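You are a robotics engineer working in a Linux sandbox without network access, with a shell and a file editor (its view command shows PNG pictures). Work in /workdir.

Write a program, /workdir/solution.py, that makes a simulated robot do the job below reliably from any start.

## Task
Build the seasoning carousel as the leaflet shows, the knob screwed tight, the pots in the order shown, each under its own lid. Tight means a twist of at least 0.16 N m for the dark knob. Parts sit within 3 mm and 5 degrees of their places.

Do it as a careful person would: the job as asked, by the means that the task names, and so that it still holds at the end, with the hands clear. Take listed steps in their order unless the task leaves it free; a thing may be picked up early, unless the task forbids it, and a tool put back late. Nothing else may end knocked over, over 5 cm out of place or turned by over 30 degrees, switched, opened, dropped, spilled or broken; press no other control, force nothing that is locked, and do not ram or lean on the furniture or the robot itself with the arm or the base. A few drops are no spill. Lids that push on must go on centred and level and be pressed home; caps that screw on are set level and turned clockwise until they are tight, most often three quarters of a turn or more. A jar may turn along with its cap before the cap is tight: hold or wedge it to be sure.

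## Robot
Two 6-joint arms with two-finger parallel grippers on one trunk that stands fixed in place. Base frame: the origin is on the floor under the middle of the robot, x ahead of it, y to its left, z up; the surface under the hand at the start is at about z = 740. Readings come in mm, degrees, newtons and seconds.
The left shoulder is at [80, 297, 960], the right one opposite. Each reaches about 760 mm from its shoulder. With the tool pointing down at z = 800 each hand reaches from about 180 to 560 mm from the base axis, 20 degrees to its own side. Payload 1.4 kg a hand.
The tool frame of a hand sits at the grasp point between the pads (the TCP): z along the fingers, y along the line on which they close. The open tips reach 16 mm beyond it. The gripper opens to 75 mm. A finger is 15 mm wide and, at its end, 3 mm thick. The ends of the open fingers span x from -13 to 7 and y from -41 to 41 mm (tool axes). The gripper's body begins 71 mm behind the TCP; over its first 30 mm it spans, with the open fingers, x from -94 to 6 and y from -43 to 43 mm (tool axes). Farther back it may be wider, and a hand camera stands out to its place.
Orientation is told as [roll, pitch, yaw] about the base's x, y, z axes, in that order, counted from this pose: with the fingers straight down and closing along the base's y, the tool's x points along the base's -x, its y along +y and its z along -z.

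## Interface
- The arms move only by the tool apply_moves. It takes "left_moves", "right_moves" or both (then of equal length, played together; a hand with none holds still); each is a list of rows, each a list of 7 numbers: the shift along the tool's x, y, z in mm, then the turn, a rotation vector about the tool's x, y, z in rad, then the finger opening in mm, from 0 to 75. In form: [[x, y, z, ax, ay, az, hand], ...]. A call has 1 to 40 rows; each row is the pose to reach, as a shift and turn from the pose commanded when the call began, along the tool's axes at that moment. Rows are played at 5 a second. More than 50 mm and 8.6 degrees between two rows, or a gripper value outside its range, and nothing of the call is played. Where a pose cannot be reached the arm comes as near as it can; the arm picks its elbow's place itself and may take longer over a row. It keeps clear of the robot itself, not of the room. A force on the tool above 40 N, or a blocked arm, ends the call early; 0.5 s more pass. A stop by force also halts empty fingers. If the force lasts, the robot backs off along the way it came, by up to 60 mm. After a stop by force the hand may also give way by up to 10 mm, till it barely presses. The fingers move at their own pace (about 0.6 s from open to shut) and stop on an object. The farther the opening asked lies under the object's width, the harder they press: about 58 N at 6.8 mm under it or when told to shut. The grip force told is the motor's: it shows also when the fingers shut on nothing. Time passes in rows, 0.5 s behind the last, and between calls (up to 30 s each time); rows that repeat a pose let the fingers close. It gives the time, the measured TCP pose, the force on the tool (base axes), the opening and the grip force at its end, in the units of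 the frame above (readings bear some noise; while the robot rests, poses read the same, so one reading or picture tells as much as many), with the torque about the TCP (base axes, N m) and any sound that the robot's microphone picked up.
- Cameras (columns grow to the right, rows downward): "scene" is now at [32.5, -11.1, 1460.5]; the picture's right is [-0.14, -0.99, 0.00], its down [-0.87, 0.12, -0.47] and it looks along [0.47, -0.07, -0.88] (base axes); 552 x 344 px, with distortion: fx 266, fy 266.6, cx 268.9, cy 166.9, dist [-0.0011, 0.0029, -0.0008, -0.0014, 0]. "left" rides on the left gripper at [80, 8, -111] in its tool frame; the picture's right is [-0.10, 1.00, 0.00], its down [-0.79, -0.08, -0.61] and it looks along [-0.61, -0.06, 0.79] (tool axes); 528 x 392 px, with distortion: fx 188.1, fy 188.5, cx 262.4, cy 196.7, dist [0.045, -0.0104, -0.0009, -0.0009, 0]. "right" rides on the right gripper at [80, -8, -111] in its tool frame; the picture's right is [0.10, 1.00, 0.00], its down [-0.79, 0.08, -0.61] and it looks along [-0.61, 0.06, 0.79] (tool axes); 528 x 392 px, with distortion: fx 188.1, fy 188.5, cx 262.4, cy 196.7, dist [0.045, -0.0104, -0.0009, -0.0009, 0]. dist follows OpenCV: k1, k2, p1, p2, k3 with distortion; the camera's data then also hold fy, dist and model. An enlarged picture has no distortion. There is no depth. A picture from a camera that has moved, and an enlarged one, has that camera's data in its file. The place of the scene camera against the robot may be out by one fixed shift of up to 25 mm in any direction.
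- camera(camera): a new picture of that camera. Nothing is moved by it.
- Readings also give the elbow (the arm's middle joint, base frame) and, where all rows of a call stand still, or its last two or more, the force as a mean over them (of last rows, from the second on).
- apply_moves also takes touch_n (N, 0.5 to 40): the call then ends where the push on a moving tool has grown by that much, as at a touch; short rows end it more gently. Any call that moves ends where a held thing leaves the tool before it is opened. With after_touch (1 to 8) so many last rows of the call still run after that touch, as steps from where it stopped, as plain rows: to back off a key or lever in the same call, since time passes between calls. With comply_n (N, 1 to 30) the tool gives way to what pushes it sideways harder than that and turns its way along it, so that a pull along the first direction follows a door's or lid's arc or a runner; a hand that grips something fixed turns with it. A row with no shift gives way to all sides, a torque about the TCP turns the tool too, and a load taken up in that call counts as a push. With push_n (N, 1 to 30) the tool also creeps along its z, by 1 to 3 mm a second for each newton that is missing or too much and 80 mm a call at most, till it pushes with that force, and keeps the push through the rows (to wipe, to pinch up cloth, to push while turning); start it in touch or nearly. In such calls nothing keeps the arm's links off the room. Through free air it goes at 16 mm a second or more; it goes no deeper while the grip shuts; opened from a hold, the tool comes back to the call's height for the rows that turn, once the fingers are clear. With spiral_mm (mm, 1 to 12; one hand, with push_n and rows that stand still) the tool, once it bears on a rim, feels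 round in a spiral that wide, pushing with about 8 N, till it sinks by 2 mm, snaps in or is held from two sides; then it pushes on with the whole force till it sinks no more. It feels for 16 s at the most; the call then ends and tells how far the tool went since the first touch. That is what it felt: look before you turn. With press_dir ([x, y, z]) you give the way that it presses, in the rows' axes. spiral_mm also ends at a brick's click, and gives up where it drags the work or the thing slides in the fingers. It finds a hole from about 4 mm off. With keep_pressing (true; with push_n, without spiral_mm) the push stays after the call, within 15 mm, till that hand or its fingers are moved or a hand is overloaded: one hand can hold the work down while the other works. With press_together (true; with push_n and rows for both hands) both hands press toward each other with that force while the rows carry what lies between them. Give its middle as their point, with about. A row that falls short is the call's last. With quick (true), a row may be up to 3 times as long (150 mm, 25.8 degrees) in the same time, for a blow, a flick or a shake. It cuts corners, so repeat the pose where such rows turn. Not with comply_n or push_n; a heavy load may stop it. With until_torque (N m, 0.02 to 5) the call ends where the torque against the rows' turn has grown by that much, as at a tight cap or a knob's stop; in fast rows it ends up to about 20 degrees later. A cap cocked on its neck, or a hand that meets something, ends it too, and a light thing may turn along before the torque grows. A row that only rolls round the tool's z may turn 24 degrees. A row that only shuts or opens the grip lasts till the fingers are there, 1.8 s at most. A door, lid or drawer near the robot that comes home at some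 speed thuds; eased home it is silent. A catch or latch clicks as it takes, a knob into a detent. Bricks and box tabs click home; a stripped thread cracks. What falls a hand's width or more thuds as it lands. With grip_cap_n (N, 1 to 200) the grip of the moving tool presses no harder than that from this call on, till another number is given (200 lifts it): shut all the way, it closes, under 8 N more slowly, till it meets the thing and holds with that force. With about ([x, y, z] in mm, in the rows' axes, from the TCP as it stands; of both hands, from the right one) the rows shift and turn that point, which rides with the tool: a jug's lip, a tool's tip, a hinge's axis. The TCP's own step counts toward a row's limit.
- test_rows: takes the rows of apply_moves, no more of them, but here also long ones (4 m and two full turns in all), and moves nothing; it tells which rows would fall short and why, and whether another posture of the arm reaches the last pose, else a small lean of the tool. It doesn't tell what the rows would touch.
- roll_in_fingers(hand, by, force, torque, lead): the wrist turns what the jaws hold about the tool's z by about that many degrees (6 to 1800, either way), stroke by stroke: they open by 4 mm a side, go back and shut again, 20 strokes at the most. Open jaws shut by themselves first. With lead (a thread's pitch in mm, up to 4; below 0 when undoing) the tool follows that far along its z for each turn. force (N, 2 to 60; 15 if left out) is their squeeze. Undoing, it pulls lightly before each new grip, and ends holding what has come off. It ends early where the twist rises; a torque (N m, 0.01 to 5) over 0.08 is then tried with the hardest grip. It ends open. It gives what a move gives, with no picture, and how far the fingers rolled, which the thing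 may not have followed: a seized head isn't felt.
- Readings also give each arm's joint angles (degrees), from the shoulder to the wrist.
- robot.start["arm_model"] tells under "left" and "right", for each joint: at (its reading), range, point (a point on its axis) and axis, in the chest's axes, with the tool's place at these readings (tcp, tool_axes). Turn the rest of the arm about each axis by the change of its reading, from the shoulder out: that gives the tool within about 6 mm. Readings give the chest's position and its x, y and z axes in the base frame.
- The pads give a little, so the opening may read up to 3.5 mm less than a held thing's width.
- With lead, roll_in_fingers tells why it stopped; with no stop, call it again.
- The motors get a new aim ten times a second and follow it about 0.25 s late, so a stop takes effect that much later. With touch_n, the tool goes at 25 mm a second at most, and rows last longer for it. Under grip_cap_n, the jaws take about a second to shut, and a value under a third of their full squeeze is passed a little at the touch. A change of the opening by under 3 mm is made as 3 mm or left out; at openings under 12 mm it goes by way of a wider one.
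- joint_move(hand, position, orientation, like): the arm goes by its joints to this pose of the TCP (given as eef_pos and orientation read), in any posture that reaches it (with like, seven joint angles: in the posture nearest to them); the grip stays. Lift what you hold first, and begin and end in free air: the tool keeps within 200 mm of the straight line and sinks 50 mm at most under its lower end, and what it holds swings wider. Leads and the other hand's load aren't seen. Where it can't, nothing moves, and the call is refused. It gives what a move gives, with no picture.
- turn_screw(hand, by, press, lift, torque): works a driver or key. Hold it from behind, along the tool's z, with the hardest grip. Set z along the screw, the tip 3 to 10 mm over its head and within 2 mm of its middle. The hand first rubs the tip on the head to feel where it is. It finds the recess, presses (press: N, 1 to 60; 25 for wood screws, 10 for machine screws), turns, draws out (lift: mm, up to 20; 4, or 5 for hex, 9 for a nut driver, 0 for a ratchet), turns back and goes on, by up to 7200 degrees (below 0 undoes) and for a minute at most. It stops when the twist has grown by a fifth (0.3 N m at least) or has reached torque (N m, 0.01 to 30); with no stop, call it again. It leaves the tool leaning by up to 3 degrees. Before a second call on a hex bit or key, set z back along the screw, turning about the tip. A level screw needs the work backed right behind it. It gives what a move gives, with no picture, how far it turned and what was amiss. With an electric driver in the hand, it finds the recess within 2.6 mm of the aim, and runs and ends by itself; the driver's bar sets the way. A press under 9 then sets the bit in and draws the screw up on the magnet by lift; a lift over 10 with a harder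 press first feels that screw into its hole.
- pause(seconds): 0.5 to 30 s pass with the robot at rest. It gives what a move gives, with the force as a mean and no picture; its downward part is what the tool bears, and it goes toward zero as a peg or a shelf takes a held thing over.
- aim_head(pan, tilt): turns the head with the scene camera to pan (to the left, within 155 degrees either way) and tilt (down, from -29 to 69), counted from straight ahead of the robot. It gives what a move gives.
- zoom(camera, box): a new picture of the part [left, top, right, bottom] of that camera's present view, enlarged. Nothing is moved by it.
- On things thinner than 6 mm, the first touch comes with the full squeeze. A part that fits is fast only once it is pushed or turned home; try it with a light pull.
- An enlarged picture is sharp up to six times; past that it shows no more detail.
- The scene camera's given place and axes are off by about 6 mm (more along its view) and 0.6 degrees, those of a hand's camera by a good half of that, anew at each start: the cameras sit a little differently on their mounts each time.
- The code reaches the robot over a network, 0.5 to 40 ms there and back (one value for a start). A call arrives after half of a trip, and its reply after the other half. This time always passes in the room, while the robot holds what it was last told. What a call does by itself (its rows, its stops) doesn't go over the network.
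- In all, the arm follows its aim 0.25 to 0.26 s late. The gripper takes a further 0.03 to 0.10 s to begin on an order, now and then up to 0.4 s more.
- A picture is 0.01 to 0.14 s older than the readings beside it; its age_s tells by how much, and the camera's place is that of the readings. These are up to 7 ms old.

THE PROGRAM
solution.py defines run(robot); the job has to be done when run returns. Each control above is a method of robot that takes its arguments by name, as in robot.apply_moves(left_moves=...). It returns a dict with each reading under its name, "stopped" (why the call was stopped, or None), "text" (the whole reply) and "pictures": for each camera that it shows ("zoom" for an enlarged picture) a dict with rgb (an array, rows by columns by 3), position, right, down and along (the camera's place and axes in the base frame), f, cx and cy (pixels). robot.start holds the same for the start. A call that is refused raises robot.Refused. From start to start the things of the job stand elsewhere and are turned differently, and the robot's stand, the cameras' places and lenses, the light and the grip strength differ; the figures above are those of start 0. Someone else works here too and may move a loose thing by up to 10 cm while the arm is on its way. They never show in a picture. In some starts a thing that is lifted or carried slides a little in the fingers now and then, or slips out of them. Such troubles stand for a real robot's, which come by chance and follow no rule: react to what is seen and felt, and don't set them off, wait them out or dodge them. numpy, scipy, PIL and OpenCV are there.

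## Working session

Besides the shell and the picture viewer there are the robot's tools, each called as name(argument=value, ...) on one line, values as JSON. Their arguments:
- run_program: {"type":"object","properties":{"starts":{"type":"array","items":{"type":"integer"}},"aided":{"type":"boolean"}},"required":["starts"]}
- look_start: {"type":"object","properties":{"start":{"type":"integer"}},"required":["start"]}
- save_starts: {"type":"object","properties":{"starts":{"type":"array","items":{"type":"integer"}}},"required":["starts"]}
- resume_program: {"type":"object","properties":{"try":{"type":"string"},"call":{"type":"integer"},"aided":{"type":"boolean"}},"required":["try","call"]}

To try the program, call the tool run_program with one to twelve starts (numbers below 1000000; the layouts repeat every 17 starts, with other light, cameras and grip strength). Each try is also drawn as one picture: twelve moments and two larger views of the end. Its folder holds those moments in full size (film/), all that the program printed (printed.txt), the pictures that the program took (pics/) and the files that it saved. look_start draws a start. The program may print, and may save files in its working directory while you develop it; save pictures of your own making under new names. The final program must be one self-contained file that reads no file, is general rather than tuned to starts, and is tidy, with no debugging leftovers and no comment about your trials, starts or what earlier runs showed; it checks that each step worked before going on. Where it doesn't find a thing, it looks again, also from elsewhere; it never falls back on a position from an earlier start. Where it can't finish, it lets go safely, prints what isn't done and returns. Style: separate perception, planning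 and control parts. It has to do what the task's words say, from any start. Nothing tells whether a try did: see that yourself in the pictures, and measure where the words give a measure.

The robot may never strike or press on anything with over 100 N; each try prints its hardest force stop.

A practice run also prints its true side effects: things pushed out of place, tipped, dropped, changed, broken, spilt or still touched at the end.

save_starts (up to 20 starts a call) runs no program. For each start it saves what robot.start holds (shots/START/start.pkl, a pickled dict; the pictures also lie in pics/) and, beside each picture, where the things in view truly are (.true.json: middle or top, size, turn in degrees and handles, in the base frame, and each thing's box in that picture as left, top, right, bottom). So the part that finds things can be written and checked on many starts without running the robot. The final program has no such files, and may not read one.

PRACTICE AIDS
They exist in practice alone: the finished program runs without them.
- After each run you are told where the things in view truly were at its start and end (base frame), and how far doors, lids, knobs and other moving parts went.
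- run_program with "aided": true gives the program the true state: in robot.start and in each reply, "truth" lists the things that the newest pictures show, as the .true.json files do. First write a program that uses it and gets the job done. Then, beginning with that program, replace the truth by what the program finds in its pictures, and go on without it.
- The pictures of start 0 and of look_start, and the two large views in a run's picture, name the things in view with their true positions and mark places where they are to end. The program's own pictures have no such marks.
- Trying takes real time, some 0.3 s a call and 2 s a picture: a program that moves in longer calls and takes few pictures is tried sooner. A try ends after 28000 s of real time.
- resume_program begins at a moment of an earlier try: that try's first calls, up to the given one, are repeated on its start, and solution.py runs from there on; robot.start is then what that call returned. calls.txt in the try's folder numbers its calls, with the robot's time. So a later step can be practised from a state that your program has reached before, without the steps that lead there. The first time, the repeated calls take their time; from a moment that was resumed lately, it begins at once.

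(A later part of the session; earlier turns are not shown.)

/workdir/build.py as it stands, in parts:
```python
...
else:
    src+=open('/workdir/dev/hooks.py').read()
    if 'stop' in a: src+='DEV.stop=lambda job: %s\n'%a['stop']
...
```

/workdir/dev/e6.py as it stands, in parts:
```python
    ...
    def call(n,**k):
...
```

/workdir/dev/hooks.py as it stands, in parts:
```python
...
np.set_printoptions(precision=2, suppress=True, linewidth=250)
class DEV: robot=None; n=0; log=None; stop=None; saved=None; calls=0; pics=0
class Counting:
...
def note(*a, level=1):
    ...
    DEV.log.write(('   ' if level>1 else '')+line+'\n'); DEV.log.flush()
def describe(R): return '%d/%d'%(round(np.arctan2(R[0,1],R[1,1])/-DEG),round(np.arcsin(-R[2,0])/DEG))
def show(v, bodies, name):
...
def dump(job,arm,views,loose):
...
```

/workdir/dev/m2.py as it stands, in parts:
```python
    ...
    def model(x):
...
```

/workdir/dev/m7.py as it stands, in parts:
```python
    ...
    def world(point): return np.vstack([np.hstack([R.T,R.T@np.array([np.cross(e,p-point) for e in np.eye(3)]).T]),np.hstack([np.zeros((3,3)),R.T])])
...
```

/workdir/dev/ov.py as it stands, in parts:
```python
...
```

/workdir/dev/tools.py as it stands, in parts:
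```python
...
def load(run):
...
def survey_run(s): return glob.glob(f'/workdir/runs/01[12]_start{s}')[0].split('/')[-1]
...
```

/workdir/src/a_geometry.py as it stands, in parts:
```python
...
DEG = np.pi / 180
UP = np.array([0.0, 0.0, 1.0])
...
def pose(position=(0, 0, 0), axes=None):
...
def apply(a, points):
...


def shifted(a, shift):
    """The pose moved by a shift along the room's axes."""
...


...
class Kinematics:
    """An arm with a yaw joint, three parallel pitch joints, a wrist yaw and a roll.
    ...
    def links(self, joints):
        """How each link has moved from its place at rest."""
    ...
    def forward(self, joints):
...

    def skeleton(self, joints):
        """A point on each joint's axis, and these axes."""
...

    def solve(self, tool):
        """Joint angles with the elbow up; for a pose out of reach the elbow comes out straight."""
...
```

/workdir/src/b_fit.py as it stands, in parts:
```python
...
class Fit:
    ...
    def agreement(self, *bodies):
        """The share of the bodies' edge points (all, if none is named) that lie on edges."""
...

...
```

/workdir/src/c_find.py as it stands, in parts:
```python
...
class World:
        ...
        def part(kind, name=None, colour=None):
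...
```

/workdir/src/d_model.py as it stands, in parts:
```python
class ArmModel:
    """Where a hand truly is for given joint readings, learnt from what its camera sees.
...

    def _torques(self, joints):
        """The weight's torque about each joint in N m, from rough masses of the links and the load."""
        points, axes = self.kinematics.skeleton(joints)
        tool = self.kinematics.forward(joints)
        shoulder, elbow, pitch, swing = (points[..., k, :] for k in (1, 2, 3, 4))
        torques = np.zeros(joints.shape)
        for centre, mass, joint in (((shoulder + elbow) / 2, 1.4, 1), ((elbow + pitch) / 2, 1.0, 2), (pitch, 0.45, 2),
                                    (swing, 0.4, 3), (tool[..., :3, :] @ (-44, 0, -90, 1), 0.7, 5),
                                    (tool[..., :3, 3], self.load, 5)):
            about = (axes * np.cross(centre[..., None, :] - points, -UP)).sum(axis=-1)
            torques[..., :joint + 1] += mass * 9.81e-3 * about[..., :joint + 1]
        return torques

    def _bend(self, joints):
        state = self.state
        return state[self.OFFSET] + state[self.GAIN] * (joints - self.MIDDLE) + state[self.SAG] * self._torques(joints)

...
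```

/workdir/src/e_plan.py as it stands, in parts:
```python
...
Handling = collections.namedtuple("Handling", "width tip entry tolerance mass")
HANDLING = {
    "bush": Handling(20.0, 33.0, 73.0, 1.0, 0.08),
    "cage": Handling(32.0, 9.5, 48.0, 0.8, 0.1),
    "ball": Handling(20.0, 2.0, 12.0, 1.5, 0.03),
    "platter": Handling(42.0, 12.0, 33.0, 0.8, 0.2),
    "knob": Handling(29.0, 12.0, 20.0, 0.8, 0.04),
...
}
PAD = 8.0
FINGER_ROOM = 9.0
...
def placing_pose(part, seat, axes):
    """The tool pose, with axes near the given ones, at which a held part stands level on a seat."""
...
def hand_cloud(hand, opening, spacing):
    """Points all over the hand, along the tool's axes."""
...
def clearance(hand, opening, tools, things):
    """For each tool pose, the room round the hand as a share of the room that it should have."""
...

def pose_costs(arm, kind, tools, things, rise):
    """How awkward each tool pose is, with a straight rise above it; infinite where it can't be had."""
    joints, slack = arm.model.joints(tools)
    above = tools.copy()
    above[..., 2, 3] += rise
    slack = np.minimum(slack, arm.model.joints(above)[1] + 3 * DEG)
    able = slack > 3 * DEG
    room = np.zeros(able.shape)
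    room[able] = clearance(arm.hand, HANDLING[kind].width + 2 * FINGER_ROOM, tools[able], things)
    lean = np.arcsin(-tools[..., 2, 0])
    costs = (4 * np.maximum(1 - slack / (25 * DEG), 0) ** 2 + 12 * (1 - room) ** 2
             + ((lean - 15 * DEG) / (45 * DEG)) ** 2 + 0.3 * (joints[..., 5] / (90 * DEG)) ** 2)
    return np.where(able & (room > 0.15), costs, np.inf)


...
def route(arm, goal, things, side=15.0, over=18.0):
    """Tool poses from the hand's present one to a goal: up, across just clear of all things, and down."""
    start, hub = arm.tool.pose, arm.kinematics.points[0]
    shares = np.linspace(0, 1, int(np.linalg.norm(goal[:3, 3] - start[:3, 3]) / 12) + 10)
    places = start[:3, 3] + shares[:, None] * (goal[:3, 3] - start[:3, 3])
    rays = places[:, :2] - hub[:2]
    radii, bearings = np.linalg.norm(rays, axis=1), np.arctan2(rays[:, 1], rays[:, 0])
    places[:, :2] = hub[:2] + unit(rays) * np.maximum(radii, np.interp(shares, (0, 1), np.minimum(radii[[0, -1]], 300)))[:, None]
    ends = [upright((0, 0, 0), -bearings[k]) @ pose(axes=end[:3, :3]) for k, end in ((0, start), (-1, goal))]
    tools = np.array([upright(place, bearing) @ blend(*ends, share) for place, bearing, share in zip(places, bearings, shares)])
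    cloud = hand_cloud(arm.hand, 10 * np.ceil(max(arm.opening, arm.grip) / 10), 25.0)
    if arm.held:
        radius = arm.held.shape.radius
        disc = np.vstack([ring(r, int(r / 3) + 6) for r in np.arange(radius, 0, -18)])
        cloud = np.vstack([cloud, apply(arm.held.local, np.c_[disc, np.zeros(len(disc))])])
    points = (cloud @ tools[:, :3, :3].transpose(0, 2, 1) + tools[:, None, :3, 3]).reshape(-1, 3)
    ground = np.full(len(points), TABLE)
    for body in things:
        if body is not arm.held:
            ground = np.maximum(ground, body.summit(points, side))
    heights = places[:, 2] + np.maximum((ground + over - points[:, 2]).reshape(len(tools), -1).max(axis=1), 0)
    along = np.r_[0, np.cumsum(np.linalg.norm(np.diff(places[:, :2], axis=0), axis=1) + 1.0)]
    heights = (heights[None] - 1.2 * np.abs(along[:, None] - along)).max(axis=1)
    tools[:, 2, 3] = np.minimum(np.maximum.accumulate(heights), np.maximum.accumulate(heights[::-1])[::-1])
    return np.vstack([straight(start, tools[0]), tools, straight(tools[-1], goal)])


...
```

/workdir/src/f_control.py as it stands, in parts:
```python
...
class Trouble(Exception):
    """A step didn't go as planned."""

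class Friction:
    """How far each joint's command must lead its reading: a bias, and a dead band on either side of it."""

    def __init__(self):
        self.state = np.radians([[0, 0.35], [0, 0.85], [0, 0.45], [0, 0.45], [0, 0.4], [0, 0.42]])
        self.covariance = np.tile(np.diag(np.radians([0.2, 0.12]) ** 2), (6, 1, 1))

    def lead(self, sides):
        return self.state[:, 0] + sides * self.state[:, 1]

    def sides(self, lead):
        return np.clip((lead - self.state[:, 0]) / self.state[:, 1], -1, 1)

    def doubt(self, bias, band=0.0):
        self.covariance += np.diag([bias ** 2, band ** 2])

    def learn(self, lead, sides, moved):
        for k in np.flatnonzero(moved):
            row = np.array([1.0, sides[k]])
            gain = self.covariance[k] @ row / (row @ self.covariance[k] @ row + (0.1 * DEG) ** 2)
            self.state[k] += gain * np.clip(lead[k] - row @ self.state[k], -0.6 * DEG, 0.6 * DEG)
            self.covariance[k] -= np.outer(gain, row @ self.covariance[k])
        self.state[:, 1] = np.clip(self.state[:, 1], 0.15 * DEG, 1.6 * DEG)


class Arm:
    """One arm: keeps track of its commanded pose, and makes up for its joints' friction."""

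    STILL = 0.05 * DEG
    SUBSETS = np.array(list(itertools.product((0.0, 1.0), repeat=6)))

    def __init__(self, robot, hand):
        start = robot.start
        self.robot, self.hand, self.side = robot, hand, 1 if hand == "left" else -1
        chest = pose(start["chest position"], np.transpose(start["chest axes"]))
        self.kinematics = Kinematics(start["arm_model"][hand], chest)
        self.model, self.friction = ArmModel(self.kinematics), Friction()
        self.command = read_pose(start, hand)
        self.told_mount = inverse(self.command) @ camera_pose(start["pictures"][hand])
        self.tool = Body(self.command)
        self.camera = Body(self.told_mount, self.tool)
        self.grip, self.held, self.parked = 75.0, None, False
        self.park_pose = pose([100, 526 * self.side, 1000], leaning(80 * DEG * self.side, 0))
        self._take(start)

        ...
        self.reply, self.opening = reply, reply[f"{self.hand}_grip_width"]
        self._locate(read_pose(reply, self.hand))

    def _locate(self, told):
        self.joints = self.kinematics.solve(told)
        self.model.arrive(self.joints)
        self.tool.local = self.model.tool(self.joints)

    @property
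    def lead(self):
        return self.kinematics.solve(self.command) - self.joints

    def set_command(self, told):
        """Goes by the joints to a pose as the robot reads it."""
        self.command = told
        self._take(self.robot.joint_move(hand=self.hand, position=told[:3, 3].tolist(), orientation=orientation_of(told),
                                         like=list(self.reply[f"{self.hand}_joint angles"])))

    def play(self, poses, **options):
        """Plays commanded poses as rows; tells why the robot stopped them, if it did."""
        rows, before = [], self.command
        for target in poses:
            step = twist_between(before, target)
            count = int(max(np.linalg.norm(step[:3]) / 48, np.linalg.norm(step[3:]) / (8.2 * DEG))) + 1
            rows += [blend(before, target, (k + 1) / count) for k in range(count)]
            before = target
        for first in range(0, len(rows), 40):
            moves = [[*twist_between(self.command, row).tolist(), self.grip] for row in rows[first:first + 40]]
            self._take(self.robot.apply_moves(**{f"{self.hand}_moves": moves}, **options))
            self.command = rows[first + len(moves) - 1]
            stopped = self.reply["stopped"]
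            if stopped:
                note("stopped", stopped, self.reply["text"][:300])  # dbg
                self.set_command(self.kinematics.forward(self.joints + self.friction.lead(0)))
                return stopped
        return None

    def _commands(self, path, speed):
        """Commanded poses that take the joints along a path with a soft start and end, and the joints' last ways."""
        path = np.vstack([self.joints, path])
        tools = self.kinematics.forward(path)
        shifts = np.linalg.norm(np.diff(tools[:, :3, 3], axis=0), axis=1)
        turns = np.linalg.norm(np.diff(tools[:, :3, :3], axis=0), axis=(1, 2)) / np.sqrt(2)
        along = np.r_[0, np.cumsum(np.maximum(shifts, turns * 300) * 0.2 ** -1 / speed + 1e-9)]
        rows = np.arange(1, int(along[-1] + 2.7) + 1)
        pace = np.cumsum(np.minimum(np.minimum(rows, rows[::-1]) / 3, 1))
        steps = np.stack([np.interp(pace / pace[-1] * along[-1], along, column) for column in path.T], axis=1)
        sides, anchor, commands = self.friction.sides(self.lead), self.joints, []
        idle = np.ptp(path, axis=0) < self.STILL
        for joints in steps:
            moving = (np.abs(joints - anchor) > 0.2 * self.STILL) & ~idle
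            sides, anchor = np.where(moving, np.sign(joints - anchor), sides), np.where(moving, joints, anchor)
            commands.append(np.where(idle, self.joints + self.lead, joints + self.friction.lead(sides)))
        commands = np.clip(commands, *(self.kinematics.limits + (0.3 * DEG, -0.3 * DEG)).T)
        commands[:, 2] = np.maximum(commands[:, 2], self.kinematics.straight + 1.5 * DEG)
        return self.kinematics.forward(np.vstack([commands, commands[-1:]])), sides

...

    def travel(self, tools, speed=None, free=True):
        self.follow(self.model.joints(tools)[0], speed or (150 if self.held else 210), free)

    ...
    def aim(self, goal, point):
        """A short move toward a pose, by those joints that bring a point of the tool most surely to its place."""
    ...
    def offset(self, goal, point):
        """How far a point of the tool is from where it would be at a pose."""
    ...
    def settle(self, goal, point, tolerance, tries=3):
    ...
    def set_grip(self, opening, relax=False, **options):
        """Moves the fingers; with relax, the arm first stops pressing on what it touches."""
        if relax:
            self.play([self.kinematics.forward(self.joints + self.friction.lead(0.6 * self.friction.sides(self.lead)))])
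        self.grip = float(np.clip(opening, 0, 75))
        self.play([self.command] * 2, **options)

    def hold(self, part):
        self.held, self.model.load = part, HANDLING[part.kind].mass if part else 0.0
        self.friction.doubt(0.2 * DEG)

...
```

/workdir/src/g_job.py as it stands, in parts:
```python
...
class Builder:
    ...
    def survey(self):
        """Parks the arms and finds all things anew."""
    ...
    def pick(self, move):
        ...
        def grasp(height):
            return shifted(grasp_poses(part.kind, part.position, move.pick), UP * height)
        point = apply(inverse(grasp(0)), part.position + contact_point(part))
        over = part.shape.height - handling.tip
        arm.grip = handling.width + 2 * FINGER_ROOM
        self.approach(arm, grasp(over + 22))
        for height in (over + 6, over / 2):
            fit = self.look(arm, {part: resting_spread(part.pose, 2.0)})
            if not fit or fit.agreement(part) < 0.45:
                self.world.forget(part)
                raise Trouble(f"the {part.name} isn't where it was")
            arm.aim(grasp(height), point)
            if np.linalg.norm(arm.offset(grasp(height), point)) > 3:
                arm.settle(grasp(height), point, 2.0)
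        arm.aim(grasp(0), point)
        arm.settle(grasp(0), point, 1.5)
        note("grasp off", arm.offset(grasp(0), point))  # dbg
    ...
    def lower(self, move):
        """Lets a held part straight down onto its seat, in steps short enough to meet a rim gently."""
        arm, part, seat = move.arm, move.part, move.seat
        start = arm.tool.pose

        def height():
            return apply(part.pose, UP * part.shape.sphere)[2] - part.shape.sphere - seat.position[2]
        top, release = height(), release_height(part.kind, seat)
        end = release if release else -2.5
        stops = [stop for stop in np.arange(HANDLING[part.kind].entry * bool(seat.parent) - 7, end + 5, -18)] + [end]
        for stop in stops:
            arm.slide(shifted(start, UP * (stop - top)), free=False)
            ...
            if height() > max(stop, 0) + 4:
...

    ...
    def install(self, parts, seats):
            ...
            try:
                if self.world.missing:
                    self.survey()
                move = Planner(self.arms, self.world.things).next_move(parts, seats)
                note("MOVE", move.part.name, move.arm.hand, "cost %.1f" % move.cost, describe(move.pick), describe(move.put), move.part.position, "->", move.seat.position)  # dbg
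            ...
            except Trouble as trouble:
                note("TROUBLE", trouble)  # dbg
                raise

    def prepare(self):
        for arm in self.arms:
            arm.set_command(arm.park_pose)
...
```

```bash
cd /workdir; export OMP_NUM_THREADS=1; cat > dev/t17.py <<'E'
import pickle,numpy as np,cv2
L=pickle.load(open('runs/014_start17/x.pkl','rb'));D=np.pi/180
im=np.full((3*330,6*300,3),255,np.uint8)
for r,P in enumerate(dict.fromkeys(l[0] for l in L)):
    S=[l for l in L if l[0]==P];c=np.array([l[3] for l in S])/D;q=np.array([l[4] for l in S])/D
    for j in range(6):
        ox,oy=j*300+150,r*330+165
        for g in np.arange(-2,2.1,.5): cv2.line(im,(ox-145,int(oy-g*80)),(ox+145,int(oy-g*80)),(215,)*3 if g else (0,0,0))
        for g in (-2,-1,0,1,2): cv2.line(im,(int(ox+g*55),oy-160),(int(ox+g*55),oy+160),(215,)*3 if g else (0,0,0))
        for k in range(1,len(S)):
            col={0:(0,0,255),1:(0,160,0),4:(255,0,0)}[S[k][2]]
            cv2.circle(im,(int(ox+(q[k,j]-q[k-1,j])*55),int(oy-(c[k,j]-q[k,j])*80)),1+S[k][1]//2+1,col,-1)
cv2.imwrite('pics/a.png',im)
E
python dev/t17.py
```

```text
(no output)
```

View /workdir/pics/a.png

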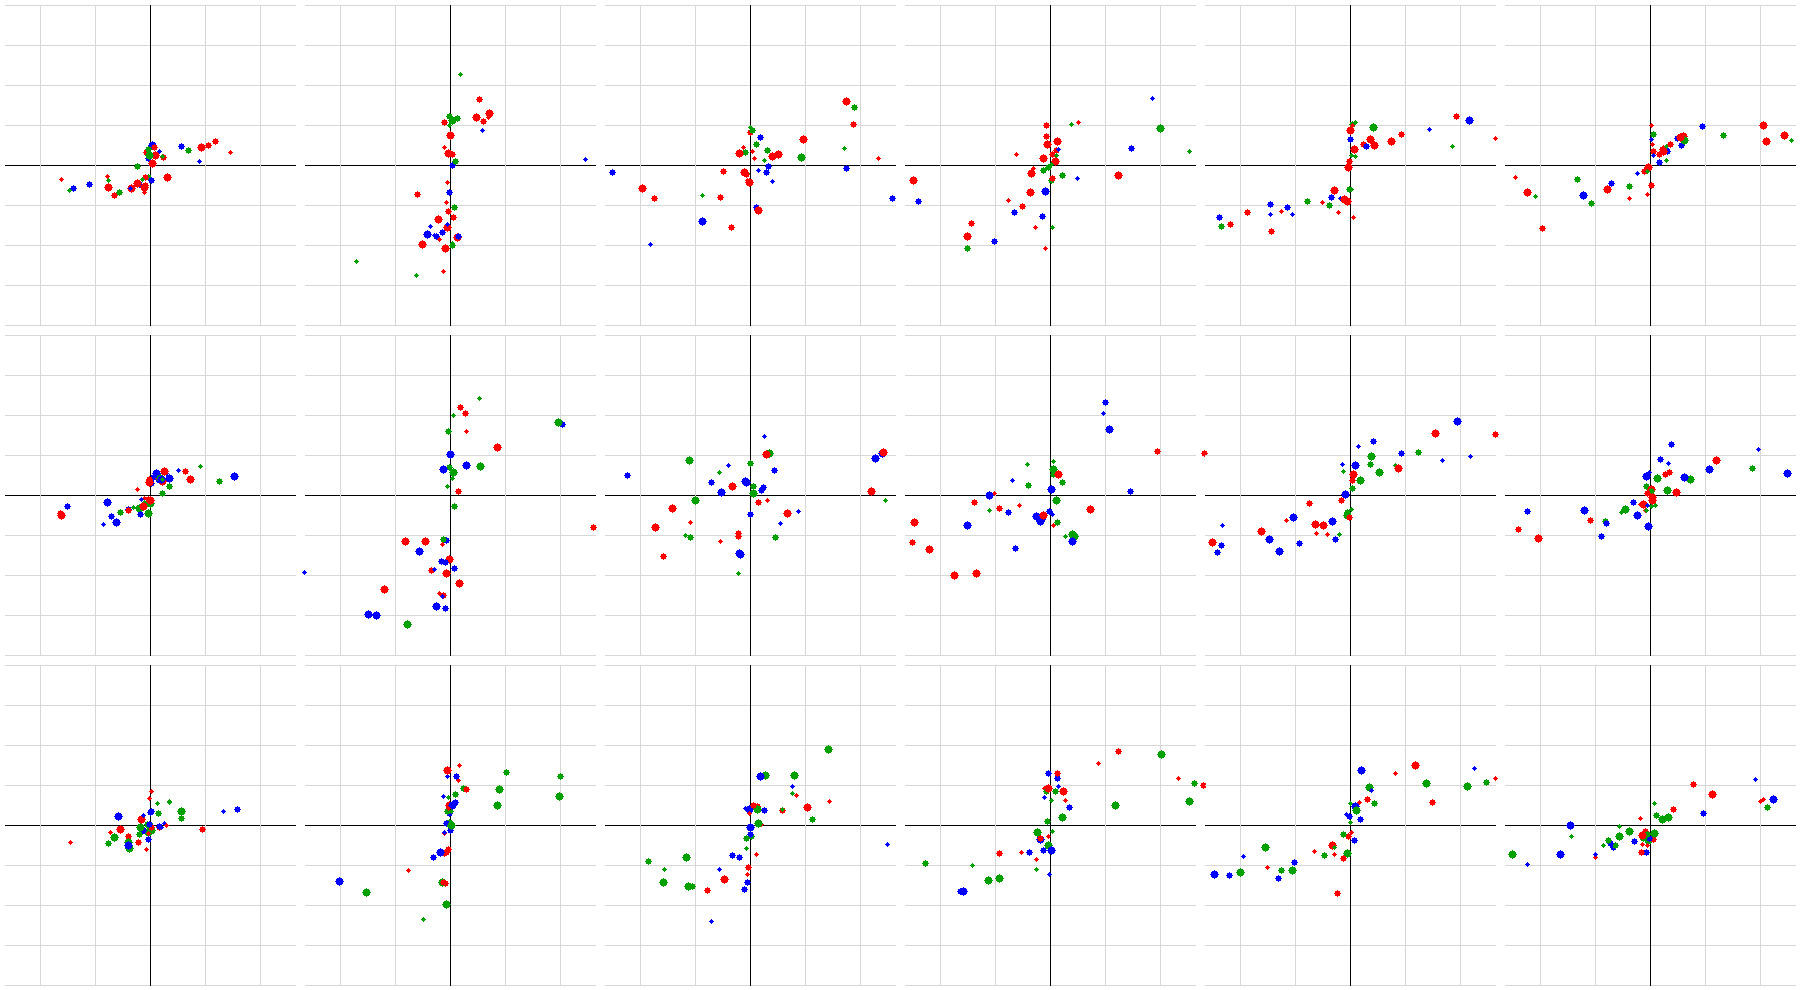

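```bash
cd /workdir; export OMP_NUM_THREADS=1; cat > dev/t18.py <<'E'
from tools import *
L=pickle.load(open('runs/014_start17/x.pkl','rb'));D=DEG
st=pickle.load(open(f'runs/{survey_run(17)}/log.pkl','rb'))[0];K=Kinematics(st['arm_model']['left'],pose(st['chest position'],np.transpose(st['chest axes'])))
im=np.full((3*330,6*300,3),255,np.uint8)
def jac(q):
    p,a=K.skeleton(q);t=K.forward(q)[:3,3];return np.vstack([np.cross(a,t-p).T/1000,a.T])
for r,P in enumerate(dict.fromkeys(l[0] for l in L)):
    S=[l for l in L if l[0]==P];c=np.array([l[3] for l in S])/D;q=np.array([l[4] for l in S])/D
    tau=np.array([-jac(l[4]).T@np.r_[l[5],l[6]] for l in S]);e=c-q
    kp=[np.polyfit(e[:,j]*D,tau[:,j],1) for j in range(6)];print('kp',np.array(kp).T, 'res',np.array([np.std(tau[:,j]-np.polyval(kp[j],e[:,j]*D))/kp[j][0]/D for j in range(6)]))
    kp=np.array([k[0] for k in kp])
    if r==0: KP=kp
    for j in range(6):
        ox,oy=j*300+150,r*330+165
        for g in np.arange(-2,2.1,.5): cv2.line(im,(ox-145,int(oy-g*80)),(ox+145,int(oy-g*80)),(215,)*3 if g else (0,0,0))
        for g in (-2,-1,0,1,2): cv2.line(im,(int(ox+g*55),oy-160),(int(ox+g*55),oy+160),(215,)*3 if g else (0,0,0))
        for k in range(1,len(S)):
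            col={0:(0,0,255),1:(0,160,0),4:(255,0,0)}[S[k][2]]
            cv2.circle(im,(int(ox+(q[k,j]-q[k-1,j])*55),int(oy-tau[k,j]/[200,200,200,30,30,30][j]/D*80)),1+S[k][1]//2+1,col,-1)
cv2.imwrite('pics/a.png',im)
E
python dev/t18.py
```

```text
kp [[ 64.36  10.4  133.33  27.44  -0.01   8.6 ]
 [  0.11  -0.09   0.16   0.23  -0.02   0.01]] res [   0.25    5.35    0.65    2.77 -887.81    0.34]
kp [[45.95  5.28 50.22 39.86 11.28  7.22]
 [-0.   -0.42 -0.31 -0.15 -0.01  0.  ]] res [ 0.46 13.64  2.22  2.42  0.54  0.39]
kp [[39.03 -4.3  90.3  -7.51  7.07  5.04]
 [ 0.   -0.11 -0.05 -0.13  0.01 -0.01]] res [ 0.25 -5.56  0.45 -5.19  0.92  0.59]
```

View /workdir/pics/a.png

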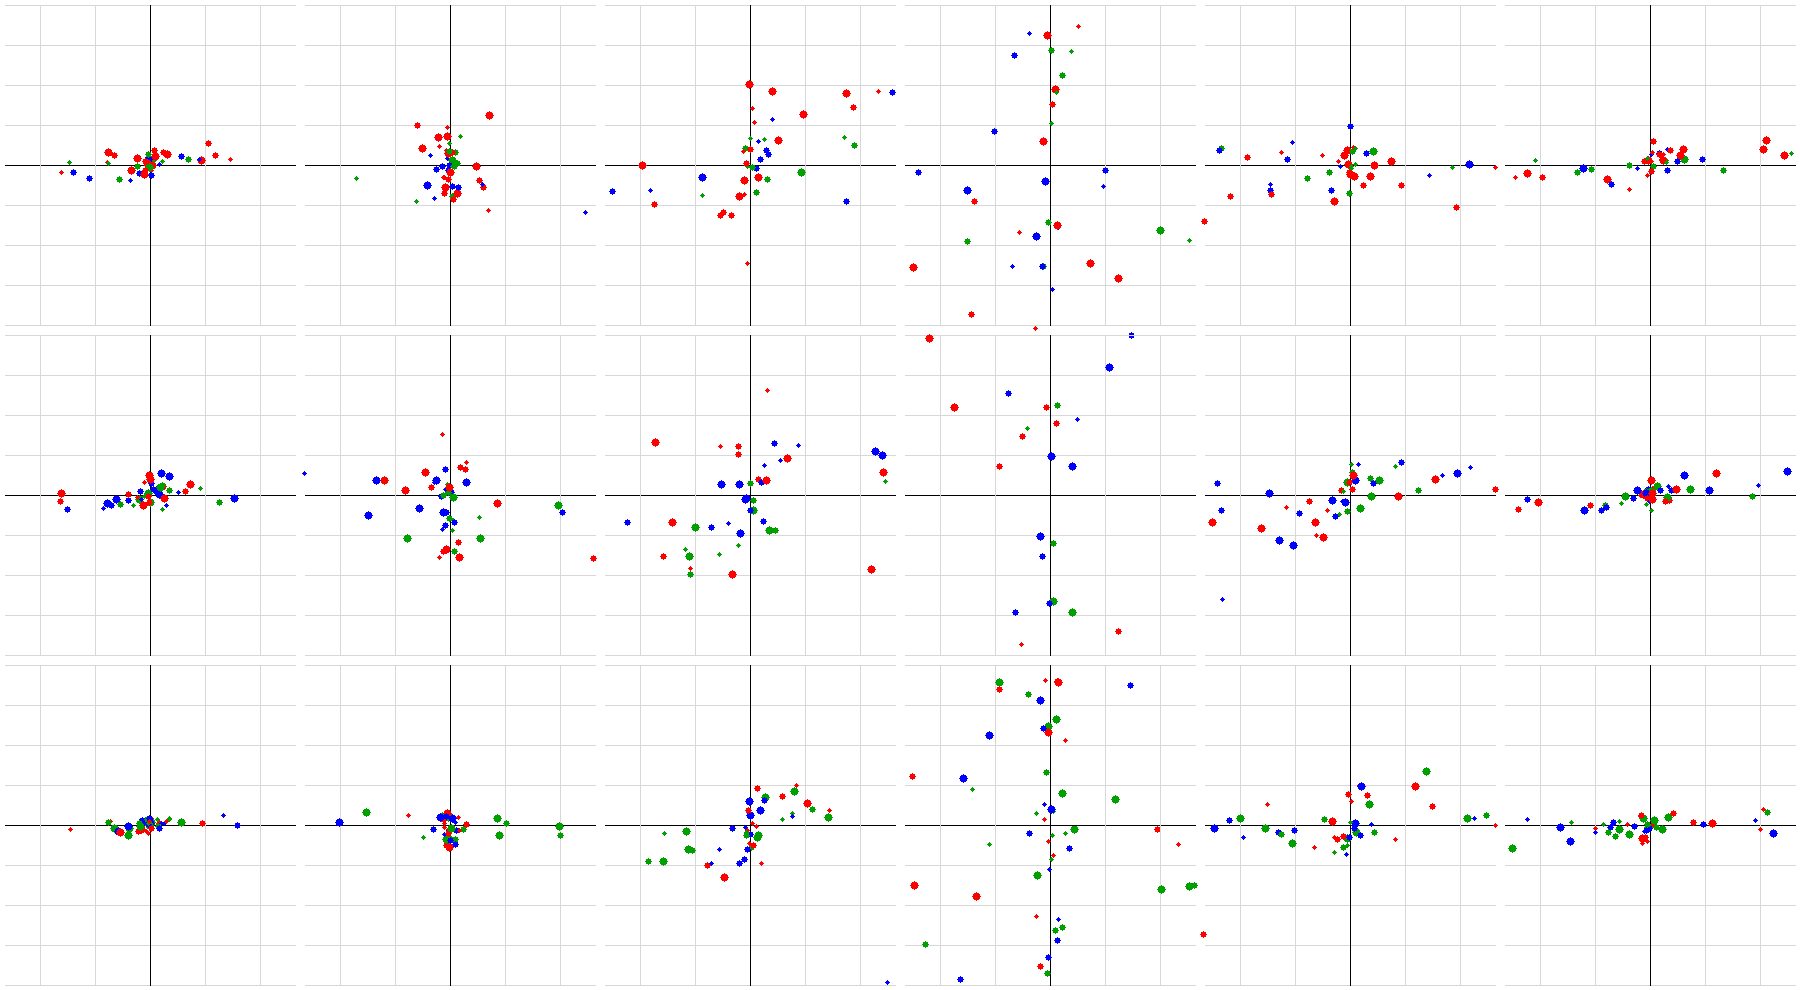

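```bash
cd /workdir; export OMP_NUM_THREADS=1; cat > dev/t19.py <<'E'
from tools import *
from scipy.optimize import minimize
L=pickle.load(open('runs/014_start17/x.pkl','rb'));D=DEG
st=pickle.load(open(f'runs/{survey_run(17)}/log.pkl','rb'))[0];K=Kinematics(st['arm_model']['left'],pose(st['chest position'],np.transpose(st['chest axes'])))
def jac(q):
    p,a=K.skeleton(q);t=K.forward(q)[:3,3];return np.vstack([np.cross(a,t-p).T/1000,a.T])
def fitplay(c,q):
    out=[]
    for j in range(6):
        best=9
        for lo in np.arange(-1.6,.2,.05):
            hi=np.arange(-.2,1.6,.05)[:,None]
            pred=np.clip(q[:-1,j],c[1:,j]-hi,c[1:,j]-lo);r=np.sqrt(((pred-q[1:,j])**2).mean(1))
            if r.min()<best: best=r.min();arg=(lo,hi[r.argmin(),0])
        out.append((best,*arg))
    return np.array(out)
def emulate(S,lam,w,ptol,rtol,its=20,minit=0):
    J=jac(S[0][3]);W=np.diag([1,1,1,w,w,w]);x=S[0][3].copy();prev=x.copy();out=[x.copy()]
    for l in S[1:]:
        J=jac(l[3]);A=W@J;G=A.T@np.linalg.inv(A@A.T+lam**2*np.eye(6))@W
        for t in list(np.linspace(0,1,2*l[1]+1)[1:])+[1]*(2*l[2]):
            c=prev+(l[3]-prev)*t
            for i in range(its):
                e=J@(c-x)
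                if i>=minit and np.linalg.norm(e[:3])<ptol and np.linalg.norm(e[3:])<rtol: break
                x=x+G@e
        prev=l[3];out.append(x.copy())
    return np.array(out)/D
G=[[l for l in L if l[0]==P] for P in dict.fromkeys(l[0] for l in L)]
for S in G:
    c=np.array([l[3] for l in S])/D;q=np.array([l[4] for l in S])/D;print(fitplay(c,q).T)
res=[]
for lam,w,pt,rt in itertools.product((.01,.03,.06),(.03,.1,.3,1),(3e-4,5e-4,1e-3,2e-3),(.003,.005,.01,.02)):
    r=np.mean([fitplay(emulate(S,lam,w,pt,rt),np.array([l[4] for l in S])/D)[:,0] for S in G],0);res.append((r.mean(),lam,w,pt,rt,r))
for r in sorted(res,key=lambda r:r[0])[:10]: print(r)
E
time python dev/t19.py
```

```text
[[ 0.08  0.17  0.23  0.25  0.11  0.13]
 [-0.25 -1.05 -0.4  -0.65 -0.55 -0.35]
 [ 0.15  0.65  0.3   0.35  0.4   0.3 ]]
[[ 0.08  0.23  0.34  0.34  0.15  0.13]
 [-0.2  -1.2  -0.35 -0.35 -0.5  -0.3 ]
 [ 0.2   0.85  0.25  0.45  0.55  0.3 ]]
[[ 0.11  0.13  0.19  0.17  0.14  0.13]
 [-0.15 -0.8  -0.7  -0.55 -0.5  -0.25]
 [ 0.15  0.55  0.4   0.55  0.5   0.3 ]]
(np.float64(0.17093575430718463), 0.06, 0.3, 0.0003, 0.003, array([0.09, 0.17, 0.25, 0.26, 0.13, 0.12]))
(np.float64(0.17094933530373246), 0.06, 0.3, 0.0003, 0.01, array([0.09, 0.17, 0.25, 0.26, 0.13, 0.12]))
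(np.float64(0.17094933530373246), 0.06, 0.3, 0.0003, 0.02, array([0.09, 0.17, 0.25, 0.26, 0.13, 0.12]))
(np.float64(0.17123279046700687), 0.06, 1, 0.0003, 0.003, array([0.09, 0.17, 0.25, 0.25, 0.13, 0.12]))
(np.float64(0.17123457779574627), 0.06, 1, 0.0003, 0.005, array([0.09, 0.17, 0.25, 0.25, 0.13, 0.12]))
(np.float64(0.17123457779574627), 0.06, 1, 0.0003, 0.01, array([0.09, 0.17, 0.25, 0.25, 0.13, 0.12]))
(np.float64(0.17123457779574627), 0.06, 1, 0.0003, 0.02, array([0.09, 0.17, 0.25, 0.25, 0.13, 0.12]))
(np.float64(0.1712750067988448), 0.06, 0.3, 0.0003, 0.005, array([0.09, 0.17, 0.25, 0.26, 0.13, 0.12]))
(np.float64(0.17128469724940584), 0.03, 0.3, 0.001, 0.02, array([0.09, 0.17, 0.25, 0.25, 0.13, 0.12]))
(np.float64(0.1714992464614015), 0.06, 1, 0.0005, 0.003, array([0.09, 0.17, 0.25, 0.26, 0.13, 0.12]))
real	0m21.305s
user	0m20.997s
sys	0m0.156s
```

```bash
cd /workdir; export OMP_NUM_THREADS=1; cat > dev/t20.py <<'E'
exec(open('dev/t19.py').read().split('for S in G:')[0])
for S in G[:2]:
    c=np.array([l[3] for l in S])/D;q=np.array([l[4] for l in S])/D;f=fitplay(c,q)
    pred=np.clip(q[:-1],c[1:]-f[:,2],c[1:]-f[:,1]);R=q[1:]-pred
    print(np.corrcoef(R.T))
    X=np.c_[np.diff(c,axis=0),np.ones(len(R))];B=np.linalg.lstsq(X,R,rcond=None)[0];print('B',B.T);print(R.std(0),(R-X@B).std(0))
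    if S is G[1]:
        for k in range(1,26): print(S[k][1],S[k][2],'dc',(c[k]-c[k-1])[1:4],'dq',(q[k]-q[k-1])[1:4],'e',(c[k]-q[k])[1:4],'cart',jac(S[k][3])@R[k-1]*D*np.r_[1e3,1e3,1e3,1/D,1/D,1/D])
E
python dev/t20.py
```

```text
[[ 1.    0.06  0.03  0.12  0.49 -0.08]
 [ 0.06  1.   -0.35  0.3  -0.06 -0.28]
 [ 0.03 -0.35  1.   -0.41  0.07  0.11]
 [ 0.12  0.3  -0.41  1.    0.1   0.12]
 [ 0.49 -0.06  0.07  0.1   1.   -0.12]
 [-0.08 -0.28  0.11  0.12 -0.12  1.  ]]
B [[-0.02 -0.01 -0.   -0.   -0.01  0.02 -0.01]
 [ 0.03 -0.1  -0.02 -0.02 -0.   -0.02 -0.03]
 [-0.06 -0.01 -0.01  0.05 -0.02 -0.    0.03]
 [ 0.06  0.06 -0.04 -0.    0.01  0.06 -0.01]
 [-0.02 -0.   -0.    0.01 -0.03 -0.    0.01]
 [ 0.04  0.04 -0.01  0.03 -0.02 -0.01  0.01]]
[0.08 0.17 0.23 0.25 0.11 0.13] [0.07 0.14 0.22 0.22 0.11 0.11]
[[ 1.   -0.02 -0.19  0.32  0.32  0.16]
 [-0.02  1.   -0.48  0.31  0.11 -0.21]
 [-0.19 -0.48  1.   -0.57 -0.17 -0.01]
 [ 0.32  0.31 -0.57  1.    0.09  0.15]
 [ 0.32  0.11 -0.17  0.09  1.    0.11]
 [ 0.16 -0.21 -0.01  0.15  0.11  1.  ]]
B [[-0.03 -0.    0.01  0.01 -0.01  0.   -0.01]
 [ 0.07 -0.1  -0.03 -0.   -0.01 -0.02 -0.03]
 [ 0.08  0.03 -0.01  0.03 -0.01 -0.05  0.01]
 [ 0.   -0.03 -0.05 -0.07 -0.03  0.02  0.02]
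 [-0.01 -0.    0.01  0.02 -0.03 -0.02 -0.01]
 [ 0.01  0.02  0.01 -0.02  0.   -0.03 -0.01]]
[0.08 0.23 0.34 0.34 0.15 0.13] [0.07 0.2  0.33 0.32 0.14 0.11]
3 4 dc [2.  0.  1.2] dq [ 2.04 -0.71  1.46] e [0.88 0.15 0.05] cart [ 0.6   0.05  2.75  0.08 -0.14 -0.32]
5 1 dc [ 2.  -1.2  0. ] dq [ 1.98 -0.98  0.12] e [ 0.91 -0.07 -0.07] cart [ 0.99  0.87  2.17  0.13 -0.25  0.27]
5 1 dc [ 0.  -0.6  0. ] dq [ 0.55 -1.09  0.45] e [ 0.36  0.43 -0.52] cart [ 0.42 -0.21 -1.08  0.03  0.16  0.09]
5 4 dc [-2.   2.5  0. ] dq [-0.25  2.41 -0.25] e [-1.39  0.52 -0.27] cart [ 0.88 -1.33 -0.18  0.08 -0.17 -0.1 ]
3 0 dc [ 0.12 -1.2  -1.2 ] dq [-0.33 -0.2  -1.38] e [-0.94 -0.48 -0.09] cart [ 0.85 -0.85  2.34 -0.18 -0.37 -0.1 ]
1 1 dc [ 2.  -1.2 -1.2] dq [ 0.06 -1.18 -1.09] e [ 0.99 -0.5  -0.2 ] cart [ 0.44  1.56  0.84 -0.09 -0.13  0.23]
5 4 dc [-0.48  0.6  -0.3 ] dq [ 0.01 -0.05 -0.16] e [ 0.51  0.15 -0.33] cart [ 0.19 -0.73  0.31 -0.2  -0.04 -0.04]
3 4 dc [-2.   0.6  2.5] dq [-0.08  0.44  1.01] e [-1.42  0.31  1.16] cart [ 2.6   0.34 -0.52  0.14 -0.57 -0.08]
5 0 dc [-0.96  0.15 -0.6 ] dq [-1.2   0.68  0.74] e [-1.18 -0.23 -0.18] cart [-4.14  0.53 -4.12  0.29  1.05 -0.07]
1 0 dc [-0.24 -1.2  -0.15] dq [-0.18 -1.08  0.06] e [-1.24 -0.34 -0.39] cart [-0.22  0.17 -0.47  0.06  0.08 -0.05]
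1 0 dc [ 0.48  0.6  -0.6 ] dq [-0.14  0.32 -1.01] e [-0.62 -0.07  0.02] cart [ 0.54  1.01  0.18 -0.07 -0.18  0.14]
3 1 dc [ 0.96  0.   -0.3 ] dq [-0.    0.46 -0.39] e [ 0.34 -0.53  0.12] cart [-0.35 -0.09 -2.16  0.02  0.07  0.03]
3 0 dc [ 0.96  0.6  -1.2 ] dq [ 0.29  0.16 -0.91] e [ 1.01 -0.09 -0.17] cart [ 0.35  0.09  1.05 -0.07 -0.17  0.14]
1 1 dc [-0.96  2.5   0.15] dq [-0.05  2.47 -0.4 ] e [ 0.1  -0.07  0.38] cart [ 0.37  0.7  -0.71 -0.06 -0.13 -0.04]
5 1 dc [0.24 0.15 0.  ] dq [0.07 0.07 0.06] e [0.28 0.02 0.32] cart [-0.7  -0.34 -1.19 -0.16  0.22  0.16]
3 1 dc [0.48 0.15 0.  ] dq [-0.03  0.06  0.07] e [0.79 0.1  0.25] cart [-0.74 -1.92 -0.19  0.01  0.1  -0.25]
5 4 dc [-0.12 -0.6  -0.15] dq [ 0.3  -0.53  0.03] e [0.37 0.03 0.07] cart [ 0.9   0.43 -0.83 -0.05 -0.04 -0.01]
1 1 dc [-0.12 -0.3  -0.3 ] dq [ 0.04 -0.55  0.28] e [ 0.2   0.28 -0.52] cart [ 1.29  0.95  2.48  0.16 -0.25  0.1 ]
5 4 dc [ 0.  -1.2 -0.6] dq [-0.12 -0.17 -1.11] e [ 0.32 -0.75 -0.01] cart [-0.09  0.2  -0.65 -0.22 -0.04 -0.2 ]
3 0 dc [-0.12 -2.5   2.5 ] dq [ 0.15 -2.84  1.95] e [ 0.05 -0.41  0.54] cart [-0.15 -0.24 -1.82 -0.16  0.13 -0.09]
3 1 dc [-0.12 -1.2  -0.15] dq [ 0.08 -1.08  0.23] e [-0.15 -0.53  0.16] cart [-1.61  0.37 -2.46  0.2   0.47  0.06]
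3 4 dc [-0.48  0.3  -0.6 ] dq [-0.06  0.01 -0.13] e [-0.57 -0.24 -0.31] cart [ 0.17 -0.11  0.65  0.13 -0.1  -0.1 ]
5 0 dc [-0.48  2.5  -2.5 ] dq [-0.07  2.21 -2.46] e [-0.98  0.05 -0.35] cart [-0.64  0.02 -0.59  0.02  0.13 -0.16]
1 4 dc [-0.24  0.15 -0.15] dq [-0.28  0.55 -0.68] e [-0.93 -0.36  0.18] cart [ 0.44  2.02  0.39  0.12 -0.25  0.16]
5 0 dc [ 0.    0.15 -2.5 ] dq [ 0.17 -0.31 -1.34] e [-1.1   0.1  -0.98] cart [-1.34 -0.15 -1.24  0.01  0.49 -0.02]
```

```bash
cd /workdir
python - <<'E'
s=open('/workdir/src/e_plan.py').read()
s=s.replace('''def pose_costs(''','''def platform_lift(arm, cloud, joints, margin):
    """How far the hand must rise, at each of some postures, to keep a margin from the robot's own platform."""
    tools = arm.kinematics.forward(joints)
    x, y, z = np.moveaxis(cloud @ tools[:, :3, :3].transpose(0, 2, 1) + tools[:, None, :3, 3], -1, 0)
    over = (x < PLATFORM[0] + margin) & (np.abs(y) < PLATFORM[1] + margin)
    return np.maximum((PLATFORM[2] + margin - z) * over, 0).max(axis=1, initial=0)


def pose_costs(''')
s=s.replace('''    room = np.zeros(able.shape)
    room[able] = clearance(arm.hand, HANDLING[kind].width + 2 * FINGER_ROOM, tools[able], things)
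''','''    opening, room = HANDLING[kind].width + 2 * FINGER_ROOM, np.zeros(able.shape)
    near = able & (tools[..., 0, 3] < PLATFORM[0] + 220)
    cramped = np.zeros(able.shape)
    for margin in (4, 10, 18):
        cramped[near] += platform_lift(arm, hand_cloud(arm.hand, opening, 14.0), joints[near], margin) > 0
    able &= cramped < 3
    room[able] = clearance(arm.hand, opening, tools[able], things)
''')
s=s.replace("+ 12 * (1 - room) ** 2\n","+ 12 * (1 - room) ** 2 + cramped ** 2\n")
s=s.replace('''    heights = places[:, 2] + np.maximum((ground + over - points[:, 2]).reshape(len(tools), -1).max(axis=1), 0)
''','''    heights = places[:, 2] + np.maximum((ground + over - points[:, 2]).reshape(len(tools), -1).max(axis=1),
                                        platform_lift(arm, cloud, arm.model.joints(tools)[0], 15))
''')
s=s.replace('''PAD = 8.0''','''PLATFORM = (182.0, 470.0, 853.0)  # the front, half width and top of the space that the robot's own body takes
PAD = 8.0''')
s=s.replace('"bush": Handling(20.0, 33.0, 73.0, 1.0, 0.08)','"bush": Handling(20.0, 33.0, 73.0, 1.0, 0.1)')
open('/workdir/src/e_plan.py','w').write(s)

s=open('/workdir/src/d_model.py').read()
a=s.index('    def _torques');b=s.index('    def _bend')
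s=s[:a]+'''    def torques(self, joints, own=1.0):
        """The weight's torque about each joint in N m, from the load and rough masses of the arm's own links."""
        points, axes = self.kinematics.skeleton(joints)
        tool = self.kinematics.forward(joints)
        shoulder, elbow, pitch, swing = (points[..., k, :] for k in (1, 2, 3, 4))
        torques = np.zeros(joints.shape)
        for centre, mass, joint in (((shoulder + elbow) / 2, 1.4 * own, 1), ((elbow + pitch) / 2, own, 2),
                                    (pitch, 0.45 * own, 2), (swing, 0.4 * own, 3),
                                    (tool[..., :3, :] @ (-44, 0, -90, 1), 0.7 * own, 5), (tool[..., :3, 3], self.load, 5)):
            about = (axes * np.cross(centre[..., None, :] - points, -UP)).sum(axis=-1)
            torques[..., :joint + 1] += mass * 9.81e-3 * about[..., :joint + 1]
        return torques

'''+s[b:]
s=s.replace('self._torques','self.torques')
open('/workdir/src/d_model.py','w').write(s)

s=open('/workdir/src/f_control.py').read()
a=s.index('class Friction');b=s.index('class Arm:')
s=s[:a]+'''class Friction:
    """How far each joint's command must lead its reading: a bias, and a dead band on either side of it.

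    Both depend on the weight that the joint bears; what is left over is learnt from move to move.
    """

    STIFFNESS = np.array([80, 80, 80, 10, 10, 10])
    BAND, BAND_BY_WEIGHT = np.radians([0.22, 0.35, 0.3, 0.5, 0.48, 0.35]), np.radians([0, 0.06, 0.02, 0, 0, 0])
    SCATTER = np.radians([0.08, 0.18, 0.22, 0.25, 0.13, 0.13])

    def __init__(self, model):
        self.model, self.state = model, np.zeros((6, 2))
        self.covariance = np.tile(np.diag(np.radians([0.2, 0.1]) ** 2), (6, 1, 1))

    def lead(self, joints, sides):
        bias = self.state[:, 0] - self.model.torques(joints, 0) / self.STIFFNESS
        return bias + sides * (self.state[:, 1] + self.BAND + self.BAND_BY_WEIGHT * np.abs(self.model.torques(joints)))

    def sides(self, joints, lead):
        """Where in its dead band each joint rests, from -1 to 1."""
        middle = self.lead(joints, 0)
        return np.clip((lead - middle) / (self.lead(joints, 1) - middle), -1, 1)

    def doubt(self, bias, band=0.0):
        self.covariance += np.diag([bias ** 2, band ** 2])

    def learn(self, joints, lead, sides, moved):
        surprise = np.clip(lead - self.lead(joints, sides), -0.6 * DEG, 0.6 * DEG)
        for k in np.flatnonzero(moved):
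            row = np.array([1.0, sides[k]])
            gain = self.covariance[k] @ row / (row @ self.covariance[k] @ row + self.SCATTER[k] ** 2)
            self.state[k] += gain * surprise[k]
            self.covariance[k] -= np.outer(gain, row @ self.covariance[k])
        self.state[:, 1] = np.maximum(self.state[:, 1], -0.4 * self.BAND)


'''+s[b:]
s=s.replace("self.model, self.friction = ArmModel(self.kinematics), Friction()","self.model = ArmModel(self.kinematics)\n        self.friction = Friction(self.model)")
s=s.replace('''    def set_command(self''','''    @property
    def sides(self):
        return self.friction.sides(self.joints, self.lead)

    def resting(self, share=0.0):
        """The command at which the joints stay where they are, with only a share of their present push."""
        return self.kinematics.forward(self.joints + self.friction.lead(self.joints, share * self.sides))

    def set_command(self''')
s=s.replace("self.set_command(self.kinematics.forward(self.joints + self.friction.lead(0)))","self.set_command(self.resting())")
s=s.replace("self.play([self.kinematics.forward(self.joints + self.friction.lead(0.6 * self.friction.sides(self.lead)))])","self.play([self.resting(0.6)])")
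s=s.replace("self.friction.sides(self.lead)","self.sides")
a=s.index("        sides, anchor, commands =");b=s.index("    def travel(")
s=s[:a]+'''        sides, anchor, ways = self.sides, self.joints, []
        idle = np.ptp(path, axis=0) < self.STILL
        for joints in steps:
            moving = (np.abs(joints - anchor) > 0.2 * self.STILL) & ~idle
            sides, anchor = np.where(moving, np.sign(joints - anchor), sides), np.where(moving, joints, anchor)
            ways.append(sides)
        commands = np.where(idle, self.joints + self.lead, steps + self.friction.lead(steps, np.array(ways)))
        commands = np.clip(commands, *(self.kinematics.limits + (0.3 * DEG, -0.3 * DEG)).T)
        commands[:, 2] = np.maximum(commands[:, 2], self.kinematics.straight + 1.5 * DEG)
        return self.kinematics.forward(np.vstack([commands, commands[-1:]])), sides, idle

    def follow(self, path, speed, free=True):
        """Takes the joints along a path at a speed in mm/s; in free air, learns their friction from it."""
        before, self.parked = self.joints, False
        was = self.kinematics.solve(self.command)  # dbg
        poses, sides, idle = self._commands(path, speed)
        stopped = self.play(poses)
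        if stopped:
            raise Trouble(f"the {self.hand} arm was stopped ({stopped})")
        travel = min(np.linalg.norm(self.joints - before), 1)
        self.friction.doubt((0.03 + 0.15 * travel) * DEG, (0.005 + 0.04 * travel) * DEG)
        if free:
            self.friction.learn(self.joints, self.lead, sides, ~idle)
        record(self.hand, self.held and self.held.kind, free, before, was, self.kinematics.solve(poses), np.atleast_2d(path)[-1], self.joints, sides, idle, self.model.torques(self.joints))  # dbg
        note("follow", self.hand, len(poses), "miss", (np.atleast_2d(path)[-1] - self.joints) / DEG, "sides", sides, "lead", self.lead / DEG, "F", self.reply[self.hand + "_force"], level=2)  # dbg

'''+s[b:]
s=s.replace("self.friction.doubt(0.2 * DEG)","self.friction.doubt(0.1 * DEG)")
open('/workdir/src/f_control.py','w').write(s)

s=open('/workdir/src/g_job.py').read()
s=s.replace('''        end = release if release else -2.5
''','''        if release:
            goal, point = shifted(placing_pose(part, seat, move.put), UP * release), apply(part.local, UP * part.shape.sphere)
            arm.aim(goal, point)
            arm.settle(goal, point, 1.8)
            note("release at", arm.offset(goal, point))  # dbg
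            return True
        end = -3.5
''')
s=s.replace('''                note("TROUBLE", trouble)  # dbg
                raise
''','''                note("TROUBLE", trouble)  # dbg
                if any(arm.held for arm in self.arms):
                    raise
                self.survey()
''')
s=s.replace('''                if self.world.missing:
                    self.survey()
''','')
s=s.replace("            if not fit or fit.agreement(part) < 0.45:","            if not fit or fit.agreement(part) < 0.35:")
open('/workdir/src/g_job.py','w').write(s)
s=open('/workdir/dev/hooks.py').read()
s=s.replace("def describe","def record(*a):\n    with open('moves.pkl','ab') as f: pickle.dump(a,f)\ndef describe")
open('/workdir/dev/hooks.py','w').write(s)
E
sed -i 's/^class DEV: /class DEV: /' dev/hooks.py; python build.py 'stop=job.world.platter.parent is not None'
```

```text
1762 lines
```

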